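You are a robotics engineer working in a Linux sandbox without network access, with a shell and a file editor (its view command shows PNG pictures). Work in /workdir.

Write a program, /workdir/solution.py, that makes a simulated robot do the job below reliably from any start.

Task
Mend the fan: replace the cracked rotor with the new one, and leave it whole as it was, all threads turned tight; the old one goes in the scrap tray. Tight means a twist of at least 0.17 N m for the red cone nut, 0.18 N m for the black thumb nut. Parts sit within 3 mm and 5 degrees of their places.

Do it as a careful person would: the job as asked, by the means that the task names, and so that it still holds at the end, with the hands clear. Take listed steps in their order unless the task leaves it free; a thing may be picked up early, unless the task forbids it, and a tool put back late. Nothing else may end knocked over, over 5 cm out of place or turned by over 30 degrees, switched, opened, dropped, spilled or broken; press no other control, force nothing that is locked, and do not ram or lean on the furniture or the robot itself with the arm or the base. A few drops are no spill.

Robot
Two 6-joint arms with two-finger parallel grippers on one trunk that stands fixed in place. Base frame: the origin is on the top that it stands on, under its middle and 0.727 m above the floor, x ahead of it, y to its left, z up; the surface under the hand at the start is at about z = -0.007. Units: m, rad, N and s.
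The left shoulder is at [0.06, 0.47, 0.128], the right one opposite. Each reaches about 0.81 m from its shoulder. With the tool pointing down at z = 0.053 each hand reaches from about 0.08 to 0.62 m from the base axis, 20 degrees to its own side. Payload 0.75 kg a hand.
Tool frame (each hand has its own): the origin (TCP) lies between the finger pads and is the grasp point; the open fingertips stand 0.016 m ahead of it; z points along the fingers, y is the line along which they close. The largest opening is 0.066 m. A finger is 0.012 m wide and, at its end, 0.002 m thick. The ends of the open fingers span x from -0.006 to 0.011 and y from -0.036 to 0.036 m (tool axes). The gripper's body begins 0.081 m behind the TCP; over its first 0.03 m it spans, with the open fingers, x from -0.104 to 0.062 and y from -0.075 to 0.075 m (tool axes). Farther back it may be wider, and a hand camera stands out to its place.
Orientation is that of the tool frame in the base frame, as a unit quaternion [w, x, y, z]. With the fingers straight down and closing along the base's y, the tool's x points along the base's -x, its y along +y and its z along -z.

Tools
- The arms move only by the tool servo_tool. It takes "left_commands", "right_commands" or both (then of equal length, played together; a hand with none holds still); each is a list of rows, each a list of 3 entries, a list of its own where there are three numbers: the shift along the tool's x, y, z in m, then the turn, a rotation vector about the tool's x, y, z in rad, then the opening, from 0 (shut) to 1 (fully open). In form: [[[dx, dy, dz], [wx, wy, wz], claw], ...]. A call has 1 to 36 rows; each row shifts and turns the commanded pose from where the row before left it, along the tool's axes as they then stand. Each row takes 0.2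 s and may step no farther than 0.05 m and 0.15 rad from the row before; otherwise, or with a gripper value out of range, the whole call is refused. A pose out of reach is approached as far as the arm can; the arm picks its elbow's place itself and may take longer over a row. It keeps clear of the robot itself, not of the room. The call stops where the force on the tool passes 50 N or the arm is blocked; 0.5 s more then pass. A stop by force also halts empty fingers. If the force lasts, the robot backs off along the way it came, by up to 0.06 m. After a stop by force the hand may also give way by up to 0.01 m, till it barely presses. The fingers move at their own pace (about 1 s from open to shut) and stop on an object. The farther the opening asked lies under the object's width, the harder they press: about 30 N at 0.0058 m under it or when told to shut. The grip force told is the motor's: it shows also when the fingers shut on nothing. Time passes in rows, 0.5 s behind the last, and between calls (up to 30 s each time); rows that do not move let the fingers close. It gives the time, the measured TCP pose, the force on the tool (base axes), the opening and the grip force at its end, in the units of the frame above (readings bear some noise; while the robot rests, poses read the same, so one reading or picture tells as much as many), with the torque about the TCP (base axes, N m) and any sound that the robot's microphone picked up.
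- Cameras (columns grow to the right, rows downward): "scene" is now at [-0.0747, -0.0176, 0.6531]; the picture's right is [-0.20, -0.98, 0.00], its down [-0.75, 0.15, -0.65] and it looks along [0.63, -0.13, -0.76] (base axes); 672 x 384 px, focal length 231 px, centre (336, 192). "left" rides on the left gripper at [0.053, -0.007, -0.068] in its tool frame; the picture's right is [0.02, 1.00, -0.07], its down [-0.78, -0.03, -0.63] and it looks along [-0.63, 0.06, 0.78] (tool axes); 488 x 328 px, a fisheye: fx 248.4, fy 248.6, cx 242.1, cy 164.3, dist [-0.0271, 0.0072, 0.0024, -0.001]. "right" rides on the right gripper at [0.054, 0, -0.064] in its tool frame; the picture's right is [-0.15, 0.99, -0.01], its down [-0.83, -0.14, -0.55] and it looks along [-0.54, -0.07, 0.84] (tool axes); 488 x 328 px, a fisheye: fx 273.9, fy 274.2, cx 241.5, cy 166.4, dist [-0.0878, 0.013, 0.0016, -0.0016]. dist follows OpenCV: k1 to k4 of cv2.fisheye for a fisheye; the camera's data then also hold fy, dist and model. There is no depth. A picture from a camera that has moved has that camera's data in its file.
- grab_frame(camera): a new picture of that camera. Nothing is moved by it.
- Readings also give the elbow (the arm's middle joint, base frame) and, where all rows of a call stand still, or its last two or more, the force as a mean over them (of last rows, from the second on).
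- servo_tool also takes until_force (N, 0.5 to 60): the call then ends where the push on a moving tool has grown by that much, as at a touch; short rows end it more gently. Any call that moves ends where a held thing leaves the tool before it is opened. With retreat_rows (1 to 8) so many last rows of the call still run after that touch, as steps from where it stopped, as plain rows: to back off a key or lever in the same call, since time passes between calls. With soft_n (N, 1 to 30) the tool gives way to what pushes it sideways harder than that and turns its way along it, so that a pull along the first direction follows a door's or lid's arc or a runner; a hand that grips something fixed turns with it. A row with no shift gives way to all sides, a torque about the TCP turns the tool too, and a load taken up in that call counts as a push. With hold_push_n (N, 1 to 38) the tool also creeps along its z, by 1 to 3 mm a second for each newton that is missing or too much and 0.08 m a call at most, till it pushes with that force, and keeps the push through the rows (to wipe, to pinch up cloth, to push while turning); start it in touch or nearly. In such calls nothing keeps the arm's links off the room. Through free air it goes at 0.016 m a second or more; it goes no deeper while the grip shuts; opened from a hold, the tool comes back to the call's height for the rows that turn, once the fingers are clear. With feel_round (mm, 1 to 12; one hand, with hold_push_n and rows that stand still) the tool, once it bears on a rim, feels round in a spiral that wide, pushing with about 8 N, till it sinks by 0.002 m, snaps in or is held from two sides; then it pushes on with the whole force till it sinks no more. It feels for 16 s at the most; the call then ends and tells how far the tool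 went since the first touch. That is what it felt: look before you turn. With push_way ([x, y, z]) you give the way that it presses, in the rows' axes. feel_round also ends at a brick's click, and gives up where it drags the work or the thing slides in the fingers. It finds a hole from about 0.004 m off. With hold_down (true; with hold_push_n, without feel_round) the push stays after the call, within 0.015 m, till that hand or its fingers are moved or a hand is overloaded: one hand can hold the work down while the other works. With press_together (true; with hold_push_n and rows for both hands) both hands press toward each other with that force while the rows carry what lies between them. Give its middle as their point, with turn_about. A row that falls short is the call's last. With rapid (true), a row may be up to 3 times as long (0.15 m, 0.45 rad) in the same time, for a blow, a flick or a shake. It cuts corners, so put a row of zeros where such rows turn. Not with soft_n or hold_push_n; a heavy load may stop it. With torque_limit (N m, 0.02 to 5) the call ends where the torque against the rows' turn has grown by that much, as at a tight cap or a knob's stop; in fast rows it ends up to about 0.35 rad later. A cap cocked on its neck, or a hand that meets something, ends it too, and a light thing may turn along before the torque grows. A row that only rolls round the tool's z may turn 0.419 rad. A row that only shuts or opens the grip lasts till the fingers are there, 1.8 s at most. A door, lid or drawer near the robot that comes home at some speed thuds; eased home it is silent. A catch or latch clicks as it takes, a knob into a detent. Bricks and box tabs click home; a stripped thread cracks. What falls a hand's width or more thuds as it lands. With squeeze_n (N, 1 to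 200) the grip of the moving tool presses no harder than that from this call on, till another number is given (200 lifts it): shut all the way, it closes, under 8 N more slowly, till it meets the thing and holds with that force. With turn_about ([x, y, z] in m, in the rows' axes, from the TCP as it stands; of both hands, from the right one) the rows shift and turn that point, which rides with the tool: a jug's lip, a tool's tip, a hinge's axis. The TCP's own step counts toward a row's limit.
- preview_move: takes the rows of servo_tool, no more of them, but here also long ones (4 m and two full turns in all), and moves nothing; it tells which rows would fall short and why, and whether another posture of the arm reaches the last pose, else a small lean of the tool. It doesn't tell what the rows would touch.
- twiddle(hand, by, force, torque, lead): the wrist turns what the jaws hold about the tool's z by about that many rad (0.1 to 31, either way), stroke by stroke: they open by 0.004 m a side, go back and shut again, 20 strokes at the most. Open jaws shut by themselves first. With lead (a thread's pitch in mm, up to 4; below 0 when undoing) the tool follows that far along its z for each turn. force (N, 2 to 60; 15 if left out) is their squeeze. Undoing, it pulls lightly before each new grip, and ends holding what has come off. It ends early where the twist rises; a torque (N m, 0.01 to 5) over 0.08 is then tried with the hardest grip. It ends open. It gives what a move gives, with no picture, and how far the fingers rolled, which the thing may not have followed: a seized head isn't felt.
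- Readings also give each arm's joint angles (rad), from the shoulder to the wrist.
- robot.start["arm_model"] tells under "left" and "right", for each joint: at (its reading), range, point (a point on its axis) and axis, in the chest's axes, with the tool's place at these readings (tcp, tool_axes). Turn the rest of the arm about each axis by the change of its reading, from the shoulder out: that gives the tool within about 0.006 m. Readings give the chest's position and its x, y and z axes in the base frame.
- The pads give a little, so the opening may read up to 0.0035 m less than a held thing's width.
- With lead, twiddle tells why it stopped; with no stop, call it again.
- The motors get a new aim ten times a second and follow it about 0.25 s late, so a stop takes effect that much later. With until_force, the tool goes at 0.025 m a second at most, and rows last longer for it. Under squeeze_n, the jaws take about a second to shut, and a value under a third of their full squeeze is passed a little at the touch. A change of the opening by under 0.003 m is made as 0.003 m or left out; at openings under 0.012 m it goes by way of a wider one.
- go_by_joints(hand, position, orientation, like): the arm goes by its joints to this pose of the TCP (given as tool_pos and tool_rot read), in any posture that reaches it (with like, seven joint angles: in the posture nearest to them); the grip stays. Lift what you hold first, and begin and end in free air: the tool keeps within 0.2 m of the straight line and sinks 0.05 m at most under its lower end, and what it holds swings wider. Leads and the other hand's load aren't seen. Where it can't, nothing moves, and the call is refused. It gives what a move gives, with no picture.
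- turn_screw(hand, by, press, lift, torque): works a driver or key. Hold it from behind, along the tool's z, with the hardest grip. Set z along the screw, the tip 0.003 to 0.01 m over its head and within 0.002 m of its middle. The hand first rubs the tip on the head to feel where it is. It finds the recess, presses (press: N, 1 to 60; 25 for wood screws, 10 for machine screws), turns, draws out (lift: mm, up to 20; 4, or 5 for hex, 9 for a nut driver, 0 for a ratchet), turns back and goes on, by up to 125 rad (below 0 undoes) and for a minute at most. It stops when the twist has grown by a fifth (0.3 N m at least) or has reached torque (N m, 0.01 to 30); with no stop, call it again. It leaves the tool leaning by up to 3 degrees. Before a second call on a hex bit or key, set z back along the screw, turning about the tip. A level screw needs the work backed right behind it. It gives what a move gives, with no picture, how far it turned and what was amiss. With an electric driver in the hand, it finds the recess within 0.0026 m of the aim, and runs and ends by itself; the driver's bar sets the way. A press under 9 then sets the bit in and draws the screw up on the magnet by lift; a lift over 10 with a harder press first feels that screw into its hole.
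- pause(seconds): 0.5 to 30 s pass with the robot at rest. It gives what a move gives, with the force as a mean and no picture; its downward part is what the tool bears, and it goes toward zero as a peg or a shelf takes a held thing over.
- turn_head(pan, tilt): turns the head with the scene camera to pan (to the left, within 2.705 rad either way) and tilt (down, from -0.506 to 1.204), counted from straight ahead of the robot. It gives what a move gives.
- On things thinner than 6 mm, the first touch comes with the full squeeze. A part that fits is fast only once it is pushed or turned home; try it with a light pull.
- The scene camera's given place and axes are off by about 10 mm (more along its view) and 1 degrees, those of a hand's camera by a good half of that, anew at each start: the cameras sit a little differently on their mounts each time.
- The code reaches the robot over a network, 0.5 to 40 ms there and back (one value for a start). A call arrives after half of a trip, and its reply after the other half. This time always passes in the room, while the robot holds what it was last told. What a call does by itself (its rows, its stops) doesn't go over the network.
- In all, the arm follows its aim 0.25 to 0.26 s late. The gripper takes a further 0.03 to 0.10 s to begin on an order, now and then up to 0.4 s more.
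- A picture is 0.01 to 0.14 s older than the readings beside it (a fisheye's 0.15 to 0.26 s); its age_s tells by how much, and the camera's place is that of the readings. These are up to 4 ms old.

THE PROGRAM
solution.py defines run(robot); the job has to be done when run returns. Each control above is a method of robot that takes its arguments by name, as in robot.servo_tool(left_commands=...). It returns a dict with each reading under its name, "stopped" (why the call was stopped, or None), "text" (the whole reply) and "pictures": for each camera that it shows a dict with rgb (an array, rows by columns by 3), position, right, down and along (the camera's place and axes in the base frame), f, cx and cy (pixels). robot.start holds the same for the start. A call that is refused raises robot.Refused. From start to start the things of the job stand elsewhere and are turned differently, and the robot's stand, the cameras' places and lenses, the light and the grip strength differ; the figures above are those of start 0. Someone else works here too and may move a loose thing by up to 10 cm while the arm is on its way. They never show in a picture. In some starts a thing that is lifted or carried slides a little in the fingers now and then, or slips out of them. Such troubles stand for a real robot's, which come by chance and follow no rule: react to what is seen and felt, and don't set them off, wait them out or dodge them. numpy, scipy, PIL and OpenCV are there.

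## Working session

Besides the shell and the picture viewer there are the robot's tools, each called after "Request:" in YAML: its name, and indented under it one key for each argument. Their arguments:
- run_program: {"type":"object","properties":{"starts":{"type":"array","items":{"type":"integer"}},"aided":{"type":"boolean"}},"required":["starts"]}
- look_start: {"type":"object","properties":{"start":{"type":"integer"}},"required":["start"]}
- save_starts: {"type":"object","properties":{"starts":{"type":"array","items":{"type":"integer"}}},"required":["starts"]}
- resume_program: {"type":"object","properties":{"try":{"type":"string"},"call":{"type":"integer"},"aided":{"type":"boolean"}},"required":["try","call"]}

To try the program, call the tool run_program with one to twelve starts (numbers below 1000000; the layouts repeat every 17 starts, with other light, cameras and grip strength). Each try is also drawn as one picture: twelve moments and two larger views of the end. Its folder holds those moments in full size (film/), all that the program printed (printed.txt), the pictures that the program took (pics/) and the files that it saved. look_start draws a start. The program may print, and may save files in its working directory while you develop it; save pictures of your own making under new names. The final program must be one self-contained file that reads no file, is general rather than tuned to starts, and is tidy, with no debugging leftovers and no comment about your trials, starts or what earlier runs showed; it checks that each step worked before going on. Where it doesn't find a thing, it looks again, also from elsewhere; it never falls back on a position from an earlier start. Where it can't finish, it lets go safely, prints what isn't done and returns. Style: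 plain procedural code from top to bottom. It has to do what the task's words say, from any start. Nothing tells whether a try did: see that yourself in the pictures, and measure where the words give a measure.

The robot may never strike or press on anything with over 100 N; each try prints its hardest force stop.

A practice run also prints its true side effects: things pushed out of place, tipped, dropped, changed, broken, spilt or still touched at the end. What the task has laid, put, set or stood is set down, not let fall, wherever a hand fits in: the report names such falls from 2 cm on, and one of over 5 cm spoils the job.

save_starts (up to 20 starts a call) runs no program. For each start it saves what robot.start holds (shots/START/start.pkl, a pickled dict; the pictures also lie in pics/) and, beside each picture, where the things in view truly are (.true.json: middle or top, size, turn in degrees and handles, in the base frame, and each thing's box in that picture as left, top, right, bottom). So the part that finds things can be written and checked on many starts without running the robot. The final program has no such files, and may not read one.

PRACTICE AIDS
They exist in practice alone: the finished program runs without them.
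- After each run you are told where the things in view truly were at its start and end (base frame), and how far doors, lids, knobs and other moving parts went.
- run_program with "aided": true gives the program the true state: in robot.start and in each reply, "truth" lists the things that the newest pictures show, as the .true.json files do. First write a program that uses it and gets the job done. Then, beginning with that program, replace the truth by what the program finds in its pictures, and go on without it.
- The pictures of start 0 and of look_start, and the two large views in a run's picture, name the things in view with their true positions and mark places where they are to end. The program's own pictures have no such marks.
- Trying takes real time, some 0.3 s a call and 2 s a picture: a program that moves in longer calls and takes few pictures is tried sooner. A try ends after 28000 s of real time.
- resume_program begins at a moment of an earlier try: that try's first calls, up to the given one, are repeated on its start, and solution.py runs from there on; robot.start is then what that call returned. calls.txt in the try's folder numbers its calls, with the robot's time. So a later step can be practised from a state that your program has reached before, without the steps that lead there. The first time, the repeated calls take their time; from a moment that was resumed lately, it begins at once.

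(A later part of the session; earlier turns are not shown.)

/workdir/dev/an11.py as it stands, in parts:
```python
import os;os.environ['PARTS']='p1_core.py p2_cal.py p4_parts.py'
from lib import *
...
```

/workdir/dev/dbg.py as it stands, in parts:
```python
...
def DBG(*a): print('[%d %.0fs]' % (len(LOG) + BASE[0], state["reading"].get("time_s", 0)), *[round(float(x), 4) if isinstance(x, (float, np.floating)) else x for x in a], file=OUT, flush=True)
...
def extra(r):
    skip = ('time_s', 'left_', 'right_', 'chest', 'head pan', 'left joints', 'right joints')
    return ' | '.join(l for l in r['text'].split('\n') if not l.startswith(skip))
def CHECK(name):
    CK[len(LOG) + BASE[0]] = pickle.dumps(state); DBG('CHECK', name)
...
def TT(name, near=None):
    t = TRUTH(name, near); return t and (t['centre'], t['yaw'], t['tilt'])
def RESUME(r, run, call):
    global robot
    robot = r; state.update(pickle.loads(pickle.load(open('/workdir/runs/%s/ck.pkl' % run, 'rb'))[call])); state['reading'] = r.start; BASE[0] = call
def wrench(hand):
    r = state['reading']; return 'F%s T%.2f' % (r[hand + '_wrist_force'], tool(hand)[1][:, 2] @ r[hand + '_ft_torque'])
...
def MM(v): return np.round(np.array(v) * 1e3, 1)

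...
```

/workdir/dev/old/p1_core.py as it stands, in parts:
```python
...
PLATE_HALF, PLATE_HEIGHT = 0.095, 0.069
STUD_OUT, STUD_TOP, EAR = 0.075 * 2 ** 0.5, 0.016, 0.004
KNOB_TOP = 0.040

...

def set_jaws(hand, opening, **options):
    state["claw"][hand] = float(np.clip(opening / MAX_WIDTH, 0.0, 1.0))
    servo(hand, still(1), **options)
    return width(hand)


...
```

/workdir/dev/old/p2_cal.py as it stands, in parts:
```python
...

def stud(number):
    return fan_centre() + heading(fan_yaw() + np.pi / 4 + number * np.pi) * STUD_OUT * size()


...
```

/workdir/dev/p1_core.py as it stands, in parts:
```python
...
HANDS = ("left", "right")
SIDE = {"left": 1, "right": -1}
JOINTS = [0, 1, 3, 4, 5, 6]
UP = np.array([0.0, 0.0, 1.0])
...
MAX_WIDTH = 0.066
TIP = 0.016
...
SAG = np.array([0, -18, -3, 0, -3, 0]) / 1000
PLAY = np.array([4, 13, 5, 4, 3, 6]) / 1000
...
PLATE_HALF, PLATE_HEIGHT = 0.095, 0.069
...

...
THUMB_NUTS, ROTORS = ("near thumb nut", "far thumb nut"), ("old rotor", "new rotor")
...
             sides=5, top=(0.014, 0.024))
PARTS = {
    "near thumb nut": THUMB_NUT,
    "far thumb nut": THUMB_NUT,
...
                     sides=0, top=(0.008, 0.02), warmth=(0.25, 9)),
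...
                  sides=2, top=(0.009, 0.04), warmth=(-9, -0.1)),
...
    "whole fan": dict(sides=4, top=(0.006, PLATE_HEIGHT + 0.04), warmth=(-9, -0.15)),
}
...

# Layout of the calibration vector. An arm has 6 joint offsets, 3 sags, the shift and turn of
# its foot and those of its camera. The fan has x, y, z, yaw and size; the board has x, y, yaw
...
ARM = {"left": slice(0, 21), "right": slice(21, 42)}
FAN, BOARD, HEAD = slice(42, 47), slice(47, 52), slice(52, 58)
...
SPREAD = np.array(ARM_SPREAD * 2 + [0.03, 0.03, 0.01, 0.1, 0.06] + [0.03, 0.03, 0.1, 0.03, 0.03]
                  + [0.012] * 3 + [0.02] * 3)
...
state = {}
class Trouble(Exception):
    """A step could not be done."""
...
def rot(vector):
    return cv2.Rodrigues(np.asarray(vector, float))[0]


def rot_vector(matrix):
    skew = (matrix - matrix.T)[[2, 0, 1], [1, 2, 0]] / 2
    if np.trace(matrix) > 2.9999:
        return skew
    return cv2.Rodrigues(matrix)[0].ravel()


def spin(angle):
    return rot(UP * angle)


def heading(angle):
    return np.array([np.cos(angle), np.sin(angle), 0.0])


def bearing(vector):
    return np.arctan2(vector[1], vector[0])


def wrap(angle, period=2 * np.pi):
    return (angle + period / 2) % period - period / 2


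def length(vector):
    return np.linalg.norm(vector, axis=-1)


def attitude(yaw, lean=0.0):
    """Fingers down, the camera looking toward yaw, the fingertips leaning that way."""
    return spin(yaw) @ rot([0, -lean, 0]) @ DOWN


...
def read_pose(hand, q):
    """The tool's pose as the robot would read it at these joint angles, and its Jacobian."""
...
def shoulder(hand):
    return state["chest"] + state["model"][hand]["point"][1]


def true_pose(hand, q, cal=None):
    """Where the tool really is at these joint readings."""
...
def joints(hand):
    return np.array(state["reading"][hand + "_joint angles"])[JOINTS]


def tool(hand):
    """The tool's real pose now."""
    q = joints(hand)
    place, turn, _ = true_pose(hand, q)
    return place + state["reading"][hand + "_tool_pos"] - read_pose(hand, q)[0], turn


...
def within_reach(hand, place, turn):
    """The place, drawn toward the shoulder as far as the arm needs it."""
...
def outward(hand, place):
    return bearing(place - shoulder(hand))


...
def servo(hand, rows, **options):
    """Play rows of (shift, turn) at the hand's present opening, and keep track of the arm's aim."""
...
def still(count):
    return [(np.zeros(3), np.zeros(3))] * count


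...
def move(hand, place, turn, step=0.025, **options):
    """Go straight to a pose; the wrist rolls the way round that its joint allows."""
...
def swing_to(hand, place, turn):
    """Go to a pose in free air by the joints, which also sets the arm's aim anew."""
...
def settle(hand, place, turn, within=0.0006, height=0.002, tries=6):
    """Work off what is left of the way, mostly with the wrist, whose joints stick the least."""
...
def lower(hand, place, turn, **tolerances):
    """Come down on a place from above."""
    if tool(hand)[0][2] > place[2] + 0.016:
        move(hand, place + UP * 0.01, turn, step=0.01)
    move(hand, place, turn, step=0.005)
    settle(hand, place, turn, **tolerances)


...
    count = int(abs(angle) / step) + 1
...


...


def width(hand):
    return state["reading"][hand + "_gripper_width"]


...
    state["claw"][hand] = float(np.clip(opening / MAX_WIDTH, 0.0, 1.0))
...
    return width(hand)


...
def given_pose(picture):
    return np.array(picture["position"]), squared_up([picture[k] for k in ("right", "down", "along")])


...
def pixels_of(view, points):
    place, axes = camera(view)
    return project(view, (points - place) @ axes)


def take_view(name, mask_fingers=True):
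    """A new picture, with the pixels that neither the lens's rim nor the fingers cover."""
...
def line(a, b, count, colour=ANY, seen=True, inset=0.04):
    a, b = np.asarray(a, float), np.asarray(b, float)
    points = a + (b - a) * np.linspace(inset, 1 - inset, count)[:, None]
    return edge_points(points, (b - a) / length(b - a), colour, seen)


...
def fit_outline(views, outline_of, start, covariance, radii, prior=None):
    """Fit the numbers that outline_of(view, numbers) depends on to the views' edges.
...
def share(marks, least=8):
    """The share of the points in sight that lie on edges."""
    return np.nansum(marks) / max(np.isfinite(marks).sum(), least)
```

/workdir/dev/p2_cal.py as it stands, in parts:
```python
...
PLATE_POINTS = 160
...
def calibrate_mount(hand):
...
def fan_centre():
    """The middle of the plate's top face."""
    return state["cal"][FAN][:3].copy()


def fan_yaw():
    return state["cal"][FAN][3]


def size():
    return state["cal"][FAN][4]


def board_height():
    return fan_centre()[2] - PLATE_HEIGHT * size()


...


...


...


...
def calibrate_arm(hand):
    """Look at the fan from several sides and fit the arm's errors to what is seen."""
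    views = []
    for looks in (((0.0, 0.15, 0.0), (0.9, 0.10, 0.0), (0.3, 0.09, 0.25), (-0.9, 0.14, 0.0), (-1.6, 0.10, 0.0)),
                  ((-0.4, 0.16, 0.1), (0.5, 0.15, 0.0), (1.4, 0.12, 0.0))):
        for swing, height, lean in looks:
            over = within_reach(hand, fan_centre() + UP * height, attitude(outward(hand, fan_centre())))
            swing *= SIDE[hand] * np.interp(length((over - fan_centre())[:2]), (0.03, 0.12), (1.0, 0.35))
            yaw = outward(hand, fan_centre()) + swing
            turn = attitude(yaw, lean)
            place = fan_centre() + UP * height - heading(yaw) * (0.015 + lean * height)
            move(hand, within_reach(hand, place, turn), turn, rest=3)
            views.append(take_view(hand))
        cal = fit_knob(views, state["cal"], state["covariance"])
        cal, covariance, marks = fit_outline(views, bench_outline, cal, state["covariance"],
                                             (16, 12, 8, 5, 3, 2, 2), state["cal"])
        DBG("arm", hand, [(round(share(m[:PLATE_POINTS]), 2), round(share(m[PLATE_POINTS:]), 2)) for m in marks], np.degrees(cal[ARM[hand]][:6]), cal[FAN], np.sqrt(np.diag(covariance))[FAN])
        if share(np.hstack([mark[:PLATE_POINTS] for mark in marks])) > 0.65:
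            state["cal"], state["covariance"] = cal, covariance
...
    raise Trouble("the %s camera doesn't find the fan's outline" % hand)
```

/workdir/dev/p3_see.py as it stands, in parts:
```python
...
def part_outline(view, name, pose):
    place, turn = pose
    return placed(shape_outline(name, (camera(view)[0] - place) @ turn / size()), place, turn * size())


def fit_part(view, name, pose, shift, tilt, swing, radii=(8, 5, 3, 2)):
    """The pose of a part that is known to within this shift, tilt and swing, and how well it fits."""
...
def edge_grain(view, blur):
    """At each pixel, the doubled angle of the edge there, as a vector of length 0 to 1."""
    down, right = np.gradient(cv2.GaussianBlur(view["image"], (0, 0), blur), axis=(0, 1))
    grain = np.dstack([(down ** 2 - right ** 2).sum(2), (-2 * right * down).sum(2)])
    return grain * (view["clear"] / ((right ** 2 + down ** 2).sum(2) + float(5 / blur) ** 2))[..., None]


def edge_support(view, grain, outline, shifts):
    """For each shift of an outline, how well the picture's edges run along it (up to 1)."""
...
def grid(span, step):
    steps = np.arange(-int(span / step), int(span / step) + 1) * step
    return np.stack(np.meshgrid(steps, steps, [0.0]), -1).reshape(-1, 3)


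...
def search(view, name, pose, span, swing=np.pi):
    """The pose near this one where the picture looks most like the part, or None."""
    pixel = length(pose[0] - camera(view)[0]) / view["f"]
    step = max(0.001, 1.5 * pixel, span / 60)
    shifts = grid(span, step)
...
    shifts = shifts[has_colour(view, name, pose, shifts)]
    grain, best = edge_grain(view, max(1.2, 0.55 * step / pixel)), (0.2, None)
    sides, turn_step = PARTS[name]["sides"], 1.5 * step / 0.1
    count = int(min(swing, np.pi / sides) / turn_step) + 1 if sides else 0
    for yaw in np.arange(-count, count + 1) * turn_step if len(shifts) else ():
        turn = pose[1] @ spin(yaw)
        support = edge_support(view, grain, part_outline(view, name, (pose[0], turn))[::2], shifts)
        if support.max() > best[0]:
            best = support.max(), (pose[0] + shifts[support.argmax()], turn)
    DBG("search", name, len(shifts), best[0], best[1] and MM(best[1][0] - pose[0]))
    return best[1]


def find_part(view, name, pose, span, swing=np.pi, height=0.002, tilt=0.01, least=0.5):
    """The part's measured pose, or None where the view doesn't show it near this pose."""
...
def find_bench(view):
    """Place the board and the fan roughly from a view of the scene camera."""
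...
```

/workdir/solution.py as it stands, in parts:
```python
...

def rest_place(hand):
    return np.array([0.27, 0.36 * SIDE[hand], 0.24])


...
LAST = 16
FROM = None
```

```bash
cd /workdir/dev && python3 - <<'E'
s=open('p1_core.py').read()
old=s[s.index("# For each part: its radius"):s.index("# Layout of the calibration vector")]
new='''# For each part: its radius; its width and the fingertips' height where it is gripped; its seat's
# height over the plate; how far above the seat it meets its pin, and where it leaves the thread;
# how many like sides it has; a ring (radius, height) on its top, and log(red / blue) there.
THUMB_NUTS, ROTORS = ("near thumb nut", "far thumb nut"), ("old rotor", "new rotor")
THUMB_NUT = dict(radius=0.013, width=0.0237, tips=0.0045, seat=EAR, entry=0.012, thread=0.0065,
                 sides=0, top=(0.007, 0.016), warmth=(-0.45, 0.5))
ROTOR = dict(radius=0.071, width=0.0405, tips=0.016, seat=-0.0375, entry=0.0355, thread=0.0,
             sides=5, top=(0.014, 0.024))
PARTS = {
    "near thumb nut": THUMB_NUT,
    "far thumb nut": THUMB_NUT,
    "cone nut": dict(radius=0.016, width=0.0287, tips=0.005, seat=-0.0138, entry=0.012, thread=0.007,
                     sides=0, top=(0.008, 0.02), warmth=(0.25, 9)),
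    "guard": dict(radius=0.117, width=0.0305, tips=0.028, seat=0.0, entry=0.016, thread=0.0,
                  sides=2, top=(0.009, 0.04), warmth=(-9, -0.1)),
    "old rotor": dict(ROTOR, warmth=(0.2, 9)),
    "new rotor": dict(ROTOR, warmth=(-0.25, 0.3)),
    "tray": dict(radius=0.085, sides=4, top=(0.07, 0.012), warmth=(0.4, 9)),
    "fan": dict(radius=0.134, sides=4, top=(0.09, PLATE_HEIGHT), warmth=(-0.3, 0.35)),
    "whole fan": dict(sides=4, top=(0.006, PLATE_HEIGHT + 0.04), warmth=(-9, -0.15)),
}
STROKE, PITCH = 5.6, 0.001

'''
s=s.replace(old,new)
s=s.replace("STUD_OUT, STUD_TOP, EAR = 0.075 * 2 ** 0.5, 0.016, 0.004\nKNOB_TOP = 0.040","STUD_OUT, EAR, KNOB_TOP = 0.106, 0.004, 0.040\nBOARD_THICKNESS, TRAY_FLOOR = 0.009, 0.004")
s=s.replace('''def width(hand):''','''def roll(angle, advance=0.0, step=0.41):
    count = int(abs(angle) / step) + 1
    return [(UP * advance / count, UP * angle / count)] * count


def twist(hand):
    """The torque against a clockwise turn."""
    return state["reading"][hand + "_ft_torque"][2]


def width(hand):''')
s=s.replace('''def set_jaws(hand, opening, **options):
    state["claw"][hand] = float(np.clip(opening / MAX_WIDTH, 0.0, 1.0))
    servo(hand, still(1), **options)
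''','''def set_jaws(hand, opening, then=()):
    state["claw"][hand] = float(np.clip(opening / MAX_WIDTH, 0.0, 1.0))
    servo(hand, still(1) + list(then))
''')
open('p1_core.py','w').write(s)

s=open('p2_cal.py').read()
s=s.replace('''def stud(number):
    return fan_centre() + heading(fan_yaw() + np.pi / 4 + number * np.pi) * STUD_OUT * size()
''','''def seat(name):
    """The pose that a part has on the whole fan; its x points to the far stud."""
    turn = spin(fan_yaw() + np.pi / 4)
    out = {"near thumb nut": -STUD_OUT, "far thumb nut": STUD_OUT}.get(name, 0.0)
    return fan_centre() + turn @ [out, 0.0, PARTS[name]["seat"]] * size(), turn


def inside_board(points):
    """How far inside the board's green face these points lie."""
    board = state["cal"][BOARD]
    return (board[3:] - np.abs((points[..., :2] - board[:2]) @ spin(board[2])[:2, :2])).min(-1)


def ground(points):
    """The height of the board or the table under these points."""
    return board_height() - BOARD_THICKNESS * size() * (inside_board(points) < -0.008)
''')
s=s.replace('''            state["cal"], state["covariance"] = cal, covariance
            return
''','''            state["cal"], state["covariance"] = cal, covariance
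            return views
''')
s=s[:s.index("def rest_place")]
open('p2_cal.py','w').write(s)

s=open('p3_see.py').read()
s=s.replace('''    shifts = grid(span, step)
''','''    shifts = grid(span, step)
    if name in state["loose"]:
        shifts[:, 2] = ground(pose[0] + shifts) - ground(pose[0])
''')
open('p3_see.py','w').write(s)
E
cat > p4_handle.py <<'E'
def track_fan(view, shift=0.002, swing=0.02):
    """Measure anew where the fan stands and where the hand is. Tells whether the view shows it."""
    drift = np.zeros(len(SPREAD))
    drift[FAN], drift[ARM[view["name"]]][9:12] = (shift, shift, 0.0, swing, 0.0), 0.0005
    for moved in (False, True):
        cal = state["cal"].copy()
        if moved:
            pose = search(view, "fan", (fan_centre() - UP * PLATE_HEIGHT * size(), spin(fan_yaw())), 0.11, 0.4)
            if pose is None:
                break
            cal[FAN][[0, 1, 3]] = *pose[0][:2], bearing(pose[1][:, 0])
            drift[FAN] = 0.01, 0.01, 0.0, 0.1, 0.0
        cal, covariance, marks = fit_outline([view], bench_outline, cal, state["covariance"] + np.diag(drift ** 2),
                                             (12, 8, 5, 3, 2))
        sides = [share(side) for side in marks[0][:PLATE_POINTS].reshape(4, -1)]
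        DBG("track", view["n"], moved, np.round(sides, 2), share(marks[0][:PLATE_POINTS], 20), np.nansum(marks[0][:PLATE_POINTS]), share(marks[0][PLATE_POINTS:]), MM(cal[FAN] - state["cal"][FAN]), MM(true_pose(view["name"], view["joints"], cal)[0] - true_pose(view["name"], view["joints"])[0]), TT("exhaust fan frame"))
        if share(marks[0][:PLATE_POINTS], 20) > 0.55 and min(max(sides[::2]), max(sides[1::2])) > 0.55:
            state["cal"], state["covariance"] = cal, covariance
            return True
    return False


def without(view, name, pose):
    """The view with this part blanked out."""
    clear = view["clear"].copy()
    middle = pixels_of(view, pose[0] + pose[1][:, 2] * PARTS[name]["tips"])
    for pixel in pixels_of(view, part_outline(view, name, pose)[:, :3]):
        cv2.line(clear, middle.astype(int).tolist(), pixel.astype(int).tolist(), 0, 16)
    return dict(view, clear=clear)


# ---------------------------------------------------------------- handling the parts

def rest_place(hand):
    return np.array([0.27, 0.36 * SIDE[hand], 0.24])


def safe_height():
    return fan_centre()[2] + 0.075 * size()


def rise(hand):
    at, axes = tool(hand)
    if at[2] < safe_height() - 0.008:
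        move(hand, np.r_[at[:2], safe_height()], axes, step=0.015, learn=0)


def park(hand):
    rise(hand)
    move(hand, rest_place(hand), attitude(-0.5 * SIDE[hand]), step=0.04)
    swing_to(hand, rest_place(hand), attitude(-0.5 * SIDE[hand]))


def travel(hand, place, turn):
    """Go to a pose; unless it is close by, pass over everything on the board."""
    at, axes = tool(hand)
    if length((place - at)[:2]) > 0.015 or length(rot_vector(axes.T @ turn)) > 0.4:
        rise(hand)
        if place[2] < safe_height() - 0.008:
            move(hand, within_reach(hand, np.r_[place[:2], safe_height()], turn), turn)
    move(hand, place, turn, step=np.clip(length(place - tool(hand)[0]) / 4, 0.005, 0.025), rest=1)


def look_at(hand, place, height=0.0, swing=0.0):
    """A view of a place from this far above the safe height."""
    yaw, eye = outward(hand, place) + swing, np.r_[place[:2], safe_height() + height]
    eye -= heading(yaw) * 0.3 * max(0.0, eye[2] - place[2] - 0.08)
    travel(hand, within_reach(hand, eye, attitude(yaw)), attitude(yaw))
    view = check_hold(hand) if hand in state["held"] else take_view(hand)
    return view


LOOKS = ((0.0, 0.0), (0.06, 0.9), (0.06, -0.9), (0.08, 2.2), (0.08, -2.2))


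def locate_fan(hand):
    for height, swing in LOOKS[:3]:
        if track_fan(look_at(hand, fan_centre(), height, swing), 0.005, 0.05):
            return
    raise Trouble("the fan is not in sight")


def find_loose(view, name, span):
    """Update the pose of a part that lies about. Tells whether the view shows it."""
    place, turn = state["loose"][name]
    if span > 0.05:
        place, turn = np.r_[place[:2], ground(place)], spin(bearing(turn[:, 0]))
    askew = name in ROTORS and view["name"] != "scene"
    pose = find_part(view, name, (place, turn), span, np.pi, *((0.005, 0.1) if askew else (0.001, 0.005)))
    DBG("loose", name, view["n"], pose and MM(pose[0]), pose and MM(pose[0][2] - board_height()), pose and np.degrees(pose[1][:2, 2]), TP(name, pose))
    if pose is not None:
        state["loose"][name] = pose
    return pose is not None


def locate(hand, name):
    """Find a part that lies about: where it last was, else around there, else anywhere."""
    for _ in range(2):
        for height, swing in LOOKS:
            view = look_at(hand, state["loose"][name][0], height, swing)
            if find_loose(view, name, 0.02) or find_loose(view, name, 0.13 + height):
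                return
        park(hand)
        find_loose(take_view("scene"), name, 0.35)
    raise Trouble("the %s is not in sight" % name)


def grasp_pose(hand, name, pose, above=0.0):
    """The tool's pose on a part; on the guard, the camera has an ear to either side."""
    place, turn = pose
    yaw = outward(hand, place)
    if name == "guard":
        yaw += wrap(bearing(turn[:, 1]) - yaw, np.pi)
    return (place + turn[:, 2] * (PARTS[name]["tips"] * size() + TIP + above),
            rot(np.cross(UP, turn[:, 2])) @ attitude(yaw))


def open_for(hand, name, then=()):
    set_jaws(hand, PARTS[name]["width"] * size() + 0.018, then)


def has_width(hand, name):
    return abs(width(hand) - PARTS[name]["width"] * size()) < 0.003


def grip(hand, name, then=()):
    set_jaws(hand, 0.0, then)
    DBG("grip", name, MM(width(hand) - PARTS[name]["width"] * size()), wrench(hand))
    if not has_width(hand, name):
        raise Trouble("the %s hand missed the %s" % (hand, name))


def note_held(hand, name, pose):
    place, turn = tool(hand)
    state["held"][hand] = name, (pose[0] - place) @ turn * [1, 0, 1], turn.T @ pose[1]
    state["loose"].pop(name, None)


def held_pose(hand):
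    (place, turn), (_, offset, axes) = tool(hand), state["held"][hand]
    return place + turn @ offset, turn @ axes


def check_hold(hand):
    """Measure how the part sits in the fingers now. Returns the view with the part blanked out."""
    name, view = state["held"][hand][0], take_view(hand)
    if not has_width(hand, name):
        raise Trouble("the %s slipped" % name)
    (place, turn), (at, axes) = true_pose(hand, view["joints"]), held_pose(hand)
    fits = []
    for slide in ((0, 0, 0), (0, 0, 0.004), (0.004, 0, 0), (-0.004, 0, 0), (0, 0, -0.004)):
        loose = 2.5 if fits else 1.0
        fits.append(fit_part(view, name, (at + turn @ slide, axes), 0.0015 * loose, 0.02 * loose, 0.04 * loose,
                             (12, 8, 5, 3, 2)))
        if fits[-1][1] > 0.65:
            break
    pose, quality = max(fits, key=lambda fit: fit[1])
    DBG("hold", name, quality, MM((pose[0] - place) @ turn), "was", MM(state["held"][hand][1]), np.degrees((turn.T @ pose[1])[:2, 2]), TP(name, pose))
    if quality > 0.45:
        state["held"][hand] = name, (pose[0] - place) @ turn, turn.T @ pose[1]
    return without(view, name, held_pose(hand))


def tool_for(hand, pose, above=0.0):
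    """The tool's pose that brings the held part to this pose, with the wrist rolled the least."""
    name, offset, axes = state["held"][hand]
    turn, sides = pose[1] @ axes.T, PARTS[name]["sides"]
    rolled = wrap(outward(hand, pose[0]) - bearing(-turn[:, 0]))
    turn = spin(rolled - wrap(rolled, 2 * np.pi / sides) if sides else rolled) @ turn
    return pose[0] - turn @ offset + UP * above, turn


def fetch(hand, name):
    """Pick up a part that lies about."""
    open_for(hand, name)
    for _ in range(4):
        locate(hand, name)
        travel(hand, *grasp_pose(hand, name, state["loose"][name], 0.035))
        before = state["loose"][name][0]
        if find_loose(take_view(hand), name, 0.012) and length(state["loose"][name][0] - before) < 0.012:
            pose = state["loose"][name]
            lower(hand, *grasp_pose(hand, name, pose), within=0.001, height=0.0012)
            grip(hand, name)
            note_held(hand, name, pose)
            return
    raise Trouble("the %s doesn't stay where it was seen" % name)


def let_go(hand):
    """Open the hand and draw it up off the part."""
    open_for(hand, state["held"].pop(hand)[0])
    at, axes = tool(hand)
    move(hand, at - axes[:, 2] * 0.035, axes, step=0.01, rest=1, learn=0)


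def put_down(hand, pose):
    """Set the held part down and see that it lies there."""
    name = state["held"][hand][0]
    travel(hand, *tool_for(hand, pose, 0.03))
    check_hold(hand)
    lower(hand, *tool_for(hand, pose, 0.003), within=0.002)
    move(hand, *tool_for(hand, pose, -0.003), step=0.004, learn=0)
    DBG("down", MM(held_pose(hand)[0] - pose[0]), wrench(hand))
    state["loose"][name] = held_pose(hand)
    let_go(hand)
    if not find_loose(take_view(hand), name, 0.02):
        locate(hand, name)


def room_at(name, points):
    """By how much a part at these points would be clear of the fan, its way and the other parts."""
    needed = max(PARTS[name]["radius"] * size(), 0.035)
    way = np.linspace(state["home"][0], work_place(), 5)
    gaps = [length((points - place)[..., :2]) - 0.115 * size() - max(needed, 0.075) for place in way[-5 * (name in ROTORS) or -1:]]
    for other, (place, turn) in state["loose"].items():
        if other != name:
            distance = np.linalg.norm(((points - place) @ turn)[..., :2], 6 if other == "tray" else 2, -1)
            gaps.append(distance - PARTS[other]["radius"] * size() - needed)
    return np.min(gaps, axis=0)


def free_spot(hand, name, wish):
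    """The place next to the wished one where the part lies flat and clear of all else."""
    points, radius = grid(0.2, 0.005) + wish, PARTS[name]["radius"] * size()
    inside, reach = inside_board(points), length((points - shoulder(hand))[:, :2])
    cost = length(points - wish) + 10 * np.maximum(0.012 - room_at(name, points), 0) + 0.2 * (inside < 0)
    cost += (inside < 0.025) & (inside > -0.02 - radius)
    cost += (points[:, 0] + radius > state["cal"][BOARD][0] + 0.165) | (inside < 0) & (np.abs(points[:, 1]) > 0.25)
    cost += (reach < 0.18) | (reach > 0.52)
    spot = points[cost.argmin()]
    return np.r_[spot[:2], ground(spot)]


E
cat > p5_job.py <<'E'
# ---------------------------------------------------------------- the fan as a whole

def work_place():
    """Where both hands reach the fan."""
    middle = state["cal"][BOARD][0]
    return np.array([np.clip(0.30, middle - 0.058, middle + 0.058), 0.02, fan_centre()[2]])


def shift_fan(place, yaw):
    """Carry the fan by the guard's knob, just clear of the board."""
    hand = "left"
    release_fan()
    open_for(hand, "guard")
    locate_fan(hand)
    travel(hand, *grasp_pose(hand, "guard", seat("guard"), 0.03))
    track_fan(take_view(hand))
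    at, axes = grasp_pose(hand, "guard", seat("guard"))
    lower(hand, at, axes, within=0.001, height=0.0012)
    grip(hand, "guard")
    goal, turn = np.r_[place[:2], at[2]], spin(yaw - fan_yaw()) @ axes
    try:
        move(hand, at + UP * 0.015, axes, step=0.005, learn=0)
        DBG("lifted", MM(tool(hand)[0] - at), wrench(hand))
        move(hand, goal + UP * 0.015, turn, step=0.01, learn=0)
        DBG("carried", MM(tool(hand)[0] - goal), wrench(hand))
        move(hand, goal, turn, step=0.004, learn=0)
        DBG("set", MM(tool(hand)[0] - goal), wrench(hand))
    finally:
        now, now_axes = tool(hand)
        state["cal"][FAN][[0, 1, 3]] += *(now - at)[:2], bearing((now_axes @ axes.T)[:, 0])
    open_for(hand, "guard")
    locate_fan(hand)
    if length((fan_centre() - place)[:2]) > 0.012 or abs(wrap(fan_yaw() - yaw)) > 0.08:
        raise Trouble("the fan didn't get to its place")


def hold_fan():
    """Press the fan onto the board with the right hand, which leans clear of the left one."""
    if state["holding"]:
        return
    hand = "right"
    locate_fan("left")
    aside = fan_centre() + [0.0, 0.1, 0.1]
    move("left", aside, attitude(outward("left", aside)))
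    spot = fan_centre() + heading(fan_yaw() - np.pi / 4) * 0.108 * size()
    turn = attitude(outward(hand, spot) + 0.3, 1.08) @ spin(np.pi / 2)
    place = spot - turn[:, 2] * TIP
    set_jaws(hand, 0.0)
    swing_to(hand, place + UP * 0.07 - turn[:, 2] * 0.04, turn)
    state["holding"] = True
    move(hand, place + UP * 0.025, turn)
    move(hand, place + UP * 0.004, turn, step=0.008)
    DBG("hold fan", MM(tool(hand)[0] - place), wrench(hand), joints(hand))
    servo(hand, still(10), hold_push_n=6, hold_down=True, push_way=(turn.T @ -UP).tolist())
    DBG("held fan", MM(tool(hand)[0] - place), wrench(hand), extra(state["reading"]))
    if length(tool(hand)[0] - place) > 0.015:
        raise Trouble("the right hand missed the fan's corner")


def release_fan():
    if state["holding"]:
        hand = "right"
        servo(hand, [(tool(hand)[1].T @ UP * 0.02, np.zeros(3))] * 4)
        swing_to(hand, rest_place(hand), attitude(0.5))
        state["holding"] = False


# ---------------------------------------------------------------- threads

def regrip(name, place, way):
    """Open, roll the wrist back for a stroke this way (1 tightens) and centre it on the nut as seen."""
    hand = "left"
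    open_for(hand, name, roll(joints(hand)[5] - way * STROKE / 2) + still(1))
    pose = find_part(take_view(hand), name, (place, np.eye(3)), 0.012, height=0.001, tilt=0.002)
    DBG("nut", name, pose and MM(pose[0] - seat(name)[0]), pose and MM(tool(hand)[0] - grasp_pose(hand, name, pose)[0]), TP(name, pose))
    if pose is None:
        raise Trouble("the %s is not in sight" % name)
    turn = attitude(bearing(-tool(hand)[1][:, 0]))
    settle(hand, grasp_pose(hand, name, (pose[0], np.eye(3)))[0], turn, within=0.0012, height=0.0015)
    return pose[0]


def unscrew(name):
    """Turn a nut till it rises no more. Returns its pose; the hand still grips it."""
    place, heights = seat(name)[0], []
    for _ in range(16):
        place = regrip(name, place + UP * PITCH / 2, -1)
        heights.append(place[2] - seat(name)[0][2])
        free = len(heights) > 2 and heights[-1] > 0.005 and heights[-1] - heights[-3] < PITCH
        grip("left", name, () if free else roll(-STROKE, -PITCH * STROKE / (2 * np.pi)))
        if free:
            return place, np.eye(3)
    raise Trouble("the %s doesn't come off its thread" % name)


def nip_up(hand, idle):
    """Go on turning in small steps. Tells whether the twist shows a tight nut."""
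    for _ in range(10):
        DBG("nip", twist(hand), idle, joints(hand)[5])
        if twist(hand) - idle > 0.45:
            break
        servo(hand, roll(0.06))
    return twist(hand) - idle > 0.33


def screw_on(name):
    """Turn a nut down till it is tight on its seat."""
    hand = "left"
    place = seat(name)[0] + UP * PARTS[name]["thread"] / 2
    for _ in range(16):
        place = regrip(name, place - UP * PITCH / 2, 1)
        gap, idle = place[2] - seat(name)[0][2], twist(hand)
        grip(hand, name)
        rows = roll(STROKE - 0.3, PITCH * STROKE / (2 * np.pi), 0.41 if gap > 0.0025 else 0.15)
        reading = servo(hand, rows, torque_limit=0.25)
        DBG("stroke", twist(hand), idle, joints(hand)[5], wrench(hand), extra(reading))
        if (reading["stopped"] or twist(hand) - idle > 0.3) and nip_up(hand, idle):
            if gap > 0.003:
                raise Trouble("the %s binds before it is home" % name)
            return
    raise Trouble("the %s doesn't get tight" % name)


# ---------------------------------------------------------------- the steps of the job

def begin(the_robot):
    global robot
    robot = the_robot
    start = robot.start
    state.clear()
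    state.update(reading=start, model=start["arm_model"], chest=np.array(start["chest position"]),
                 cal=np.zeros(len(SPREAD)), covariance=np.diag(SPREAD ** 2),
                 claw={}, aim={}, lag={}, given_mount={}, loose={}, held={}, holding=False)
    for hand in HANDS:
        state["claw"][hand], state["lag"][hand] = 1.0, SAG + np.outer([-1, 1], PLAY)
        state["aim"][hand] = read_pose(hand, joints(hand) + SAG)[:2]
        place, turn, _ = read_pose(hand, np.array(start["arm_model"][hand]["at"])[JOINTS])
        eye, axes = given_pose(start["pictures"][hand])
        state["given_mount"][hand] = turn.T @ (eye - place), turn.T @ axes
    state["mount"] = dict(state["given_mount"])


def check_cameras():
    for hand in HANDS:
        park(hand)
    for hand in HANDS:
        calibrate_mount(hand)


def survey():
    """Find the board, the fan, the new rotor and the tray, and calibrate both arms on the fan."""
    for head in (None, (0.0, 1.0), (0.25, 0.85), (-0.25, 1.1)):
        if head:
            state["reading"] = robot.turn_head(pan=head[0], tilt=head[1])
        state["cal"] = np.zeros(len(SPREAD))
        scene = take_view("scene")
        if find_bench(scene):
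            break
    else:
        raise Trouble("the fan is not in sight")
    views = calibrate_arm("left")
    park("left")
    calibrate_arm("right")
    supports = []
    for _ in range(2):
        state["cal"][FAN][3] = wrap(fan_yaw() + np.pi / 2 - WORK_YAW, np.pi) + WORK_YAW
        supports.append((sum(edge_support(view, edge_grain(view, 1.5), part_outline(view, name, seat(name)), np.zeros((1, 3)))[0]
                             for view in views for name in THUMB_NUTS), fan_yaw()))
    state["cal"][FAN][3] = max(supports)[1]
    state["home"] = fan_centre(), fan_yaw()
    DBG("diagonal", supports)
    for name in ("new rotor", "tray"):
        state["loose"][name] = np.r_[state["cal"][BOARD][:2] - [0.0, 0.2], board_height()], np.eye(3)
        find_loose(scene, name, 0.35)


def make_room():
    """Lay the new rotor aside if it is in the way of the fan."""
    hand, name = "right", "new rotor"
    if hand not in state["held"]:
        locate(hand, name)
        if room_at(name, state["loose"][name][0]) < 0:
            fetch(hand, name)
    if hand in state["held"]:
        place, turn = held_pose(hand)
        put_down(hand, (free_spot(hand, name, place), spin(bearing(turn[:, 0]))))
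    park(hand)


def bring_fan():
    shift_fan(work_place(), WORK_YAW)


def return_fan():
    shift_fan(*state["home"])


def reach_for(hand, name):
    """Put the open fingers round a part that sits on the fan."""
    open_for(hand, name)
    travel(hand, *grasp_pose(hand, name, seat(name), 0.04))
    if not track_fan(take_view(hand)):
        locate_fan(hand)
        travel(hand, *grasp_pose(hand, name, seat(name), 0.04))
    lower(hand, *grasp_pose(hand, name, seat(name)), within=0.001, height=0.0012)


def take_off(hand, name):
    """Free a part from the fan and lift it clear of its pin."""
    reach_for(hand, name)
    if PARTS[name]["thread"]:
        pose = unscrew(name)
    else:
        pose = seat(name)
        if name in ROTORS:
            pose = find_part(take_view(hand), name, pose, 0.003) or pose
        grip(hand, name)
    at, axes = tool(hand)
    note_held(hand, name, pose)
    move(hand, at + UP * 0.02, axes, step=0.005, learn=0)
    DBG("pull", MM(tool(hand)[0] - at), wrench(hand))
    if tool(hand)[0][2] - at[2] < 0.014:
        move(hand, at, axes, step=0.005, learn=0)
        let_go(hand)
        raise Trouble("the %s is still fast" % name)


def lay_aside(name):
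    hand = "left"
    if name in state["loose"]:
        fetch(hand, name)
    elif hand not in state["held"]:
        hold_fan()
        take_off(hand, name)
    middle = state["cal"][BOARD][0]
    spot = free_spot(hand, name, np.array([middle + 0.045, 0.29, 0] if name == "guard" else [middle - 0.12, 0.22, 0]))
    put_down(hand, (spot, spin(outward(hand, spot) + np.pi / 2)))


def scrap_old_rotor():
    hand, name = "right", "old rotor"
    park("left")
    release_fan()
    if hand not in state["held"]:
        locate(hand, "tray")
        (fetch if name in state["loose"] else take_off)(hand, name)
    travel(hand, *tool_for(hand, state["loose"]["tray"], 0.04))
    if not find_loose(check_hold(hand), "tray", 0.01):
        locate(hand, "tray")
    place, turn = state["loose"]["tray"]
    put_down(hand, (place + UP * TRAY_FLOOR * size(), turn))
    locate(hand, "tray")
    if length(state["loose"][name][0] - state["loose"]["tray"][0]) > 0.015:
        raise Trouble("the old rotor is not in the tray")


def slide_on(hand, name):
    """Lead the held part onto its pin, as far as it goes without turning."""
    entry, rest = PARTS[name]["entry"] * size(), PARTS[name]["thread"]
    for aside in [np.zeros(3)] + [heading(angle) * 0.002 for angle in np.arange(5) * 0.8 * np.pi]:
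        for above in (0.004,) if aside.any() else (0.025, 0.004):
            travel(hand, *tool_for(hand, seat(name), entry + above))
            track_fan(check_hold(hand))
        place, turn = tool_for(hand, seat(name))
        settle(hand, place + aside + UP * (entry + 0.003), turn, within=0.0004)
        for height in np.linspace(entry, rest - 0.002, int((entry - rest) / 0.008) + 2)[1:]:
            move(hand, place + aside + UP * height, turn, step=0.003, learn=0)
            DBG("slide", MM(height), MM(tool(hand)[0] - place), wrench(hand))
            if tool(hand)[0][2] - place[2] > height + 0.0042:
                break
        else:
            return
    raise Trouble("the %s doesn't go onto its pin" % name)


def check_seated(hand, name):
    view = take_view(hand)
    track_fan(view)
    place, turn = seat(name)
    pose = find_part(view, name, (place, turn), 0.005, height=0.003, tilt=0.002 if PARTS[name]["thread"] else 0.05)
    DBG("seated", name, pose and MM(pose[0] - place), pose and np.degrees(pose[1][:2, 2]), TP(name, pose))
    if pose is None or length(pose[0] - place) > 0.003 or length(pose[1][:2, 2]) > 0.05:
        raise Trouble("the %s is not on its seat" % name)


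def fit(name):
    hand = "right" if name in ROTORS else "left"
    if hand == "left":
        if not state["holding"]:
            park("right")
        hold_fan()
    if name in state["loose"]:
        fetch(hand, name)
    if hand in state["held"]:
        slide_on(hand, name)
    else:
        reach_for(hand, name)
    state["held"].pop(hand, None)
    if PARTS[name]["thread"]:
        screw_on(name)
    note_held(hand, name, seat(name))
    let_go(hand)
    check_seated(hand, name)


def clear_hands():
    release_fan()
    for hand in HANDS:
        park(hand)


WORK_YAW = np.radians(-25)
STEPS = [
    ("checking the hands' cameras", check_cameras),
    ("finding the fan", survey),
    ("making room for the fan", make_room),
    ("bringing the fan within reach of both hands", bring_fan),
    ("taking off the near thumb nut", lay_aside, "near thumb nut"),
    ("taking off the far thumb nut", lay_aside, "far thumb nut"),
    ("taking off the guard", lay_aside, "guard"),
    ("taking off the cone nut", lay_aside, "cone nut"),
    ("putting the old rotor in the scrap tray", scrap_old_rotor),
    ("fitting the new rotor", fit, "new rotor"),
    ("tightening the cone nut", fit, "cone nut"),
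    ("fitting the guard", fit, "guard"),
    ("tightening the far thumb nut", fit, "far thumb nut"),
    ("tightening the near thumb nut", fit, "near thumb nut"),
    ("putting the fan back", return_fan),
    ("clearing the hands", clear_hands),
]


E
cat > x9.py <<'E'
def run(r):
    first = START(r)
    for i, (what, step, *args) in enumerate(STEPS):
        if first <= i < LAST:
            state['step'] = i; CHECK(what); step(*args)
    state['step'] = LAST; CHECK('end')
E
cat >> dbg.py <<'E'
TNAME = {'near thumb nut': 'black thumb nut', 'far thumb nut': 'black thumb nut', 'cone nut': 'red cone nut', 'guard': 'wire guard', 'old rotor': 'cracked rotor', 'new rotor': 'new rotor', 'tray': 'scrap tray'}
def TP(name, pose): return TT(TNAME[name], pose[0] if pose else tool('left')[0])
def START(r):
    if not FROM: begin(r); return 0
    RESUME(r, *FROM); return state['step']
E
sed -i "s/or robot.start\['truth'\] if/or robot.start.get('truth') or [] if/" dbg.py
cat > mk.sh <<'E'
#!/bin/bash
# mk.sh main.py LAST [run call]
cd /workdir/dev; { cat p[1-5]_*.py $1 dbg.py; echo "LAST = $2"; if [ -n "$3" ]; then echo "FROM = ('$3', $4)"; else echo "FROM = None"; fi; } > ../solution.py; python3 -m py_compile ../solution.py
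E
chmod +x mk.sh; ./mk.sh x9.py 16
```

```text
(no output)
```

Request:
run_program:
  starts: [0,3]
  aided: true

```text
start 0: the program ran to its end; ended at 85 s after 58 calls; force stops 0; side effects: vent rotor is still touched; picture: runs/015_start0/film.png
truly, at the start (base frame, m): exhaust fan frame middle [0.306, 0.158, 0.043], turned -99.0 degrees; new rotor middle [0.219, -0.091, 0.013], turned -8.0 degrees; wire guard middle [0.306, 0.158, 0.087], turned -99.0 degrees; red cone nut middle [0.306, 0.158, 0.066], turned -99.0 degrees; black thumb nut middle [0.246, 0.24, 0.079], turned -99.0 degrees; black thumb nut middle [0.366, 0.076, 0.079], turned -99.0 degrees; cracked rotor middle [0.306, 0.155, 0.044], turned -99.0 degrees; scrap tray top [0.377, -0.228, 0.006], turned 101.0 degrees; fan repair board middle [0.325, 0.07, -0.002], turned -89.0 degrees; scrap tray middle [0.377, -0.228, 0.012], turned -79.0 degrees; exhaust fan leaflet middle [0.596, 0.085, 0.119], turned -88.0 degrees
truly, at the end (base frame, m): exhaust fan frame middle [0.306, 0.158, 0.043], turned -99.0 degrees; new rotor middle [0.219, -0.251, 0.047], turned -8.0 degrees; wire guard middle [0.306, 0.158, 0.087], turned -99.0 degrees; red cone nut middle [0.306, 0.158, 0.066], turned -99.0 degrees; black thumb nut middle [0.246, 0.24, 0.079], turned -99.0 degrees; black thumb nut middle [0.366, 0.076, 0.079], turned -99.0 degrees; cracked rotor middle [0.306, 0.155, 0.044], turned -99.0 degrees; scrap tray middle [0.377, -0.228, 0.012], turned -79.0 degrees; fan repair board middle [0.325, 0.07, -0.002], turned -89.0 degrees; small teal t-shirt middle [0.169, -0.692, 0.028], its own corners (two of the hem, then the upper outer ends) [[0.095, -0.688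, -0.005], [0.16, -0.684, -0.005], [0.223, -0.78, -0.006], [0.112, -0.607, -0.006]], the middle of its top edge [0.259, -0.711, -0.005], 21% lying open; exhaust fan leaflet middle [0.596, 0.085, 0.119], turned -88.0 degrees
Traceback (most recent call last):
  File "solution.py", line 1420, in run
    try: _run(Spy(r))
         ~~~~^^^^^^^^
  File "solution.py", line 1377, in run
    state['step'] = i; CHECK(what); step(*args)
                                    ~~~~^^^^^^^
  File "solution.py", line 1226, in make_room
    put_down(hand, (free_spot(hand, name, place), spin(bearing(turn[:, 0]))))
    ~~~~~~~~^^^^^^^^^^^^^^^^^^^^^^^^^^^^^^^^^^^^^^^^^^^^^^^^^^^^^^^^^^^^^^^^^
  File "solution.py", line 1007, in put_down
    check_hold(hand)
    ~~~~~~~~~~^^^^^^
  File "solution.py", line 956, in check_hold
    (place, turn), (at, axes) = true_pose(hand, view["joints"]), held_pose(hand)
    ^^^^^^^^^^^^^
ValueError: too many values to unpack (expected 2)

start 3: the program ran to its end; ended at 150 s after 90 calls; force stops 0; side effects: vent frame is still touched; vent nut0 was turned back after it was tightened; picture: runs/015_start3/film.png
truly, at the start (base frame, m): exhaust fan frame middle [0.348, 0.062, 0.043], turned -92.0 degrees; new rotor middle [0.183, -0.158, 0.01], turned -153.0 degrees; wire guard middle [0.348, 0.062, 0.092], turned -92.0 degrees; red cone nut middle [0.348, 0.062, 0.069], turned -92.0 degrees; black thumb nut middle [0.273, 0.143, 0.083], turned -92.0 degrees; black thumb nut middle [0.424, -0.018, 0.083], turned -92.0 degrees; cracked rotor middle [0.349, 0.06, 0.045], turned -92.0 degrees; scrap tray top [0.396, -0.248, 0.004], turned -97.0 degrees; fan repair board middle [0.364, 0.051, -0.005], turned -96.0 degrees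; scrap tray middle [0.396, -0.248, 0.011], turned 83.0 degrees; exhaust fan leaflet middle [0.641, 0.032, 0.114], turned -98.0 degrees
truly, at the end (base frame, m): exhaust fan frame middle [0.302, 0.023, 0.043], turned -28.0 degrees; new rotor middle [0.183, -0.158, 0.01], turned -153.0 degrees; wire guard middle [0.302, 0.023, 0.092], turned -28.0 degrees; red cone nut middle [0.302, 0.023, 0.069], turned -28.0 degrees; black thumb nut middle [0.196, -0.008, 0.087], turned 170.0 degrees; black thumb nut middle [0.407, 0.055, 0.083], turned -28.0 degrees; cracked rotor middle [0.304, 0.022, 0.045], turned -28.0 degrees; fan repair board middle [0.364, 0.051, -0.005], turned -96.0 degrees; scrap tray middle [0.396, -0.248, 0.011], turned 83.0 degrees; exhaust fan leaflet middle [0.641, 0.032, 0.114], turned -98.0 degrees
Traceback (most recent call last):
  File "solution.py", line 1420, in run
    try: _run(Spy(r))
         ~~~~^^^^^^^^
  File "solution.py", line 1377, in run
    state['step'] = i; CHECK(what); step(*args)
                                    ~~~~^^^^^^^
  File "solution.py", line 1274, in lay_aside
    take_off(hand, name)
    ~~~~~~~~^^^^^^^^^^^^
  File "solution.py", line 1252, in take_off
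    pose = unscrew(name)
  File "solution.py", line 1127, in unscrew
    place = regrip(name, place + UP * PITCH / 2, -1)
  File "solution.py", line 1117, in regrip
    raise Trouble("the %s is not in sight" % name)
<run_path>.Trouble: the near thumb nut is not in sight
```

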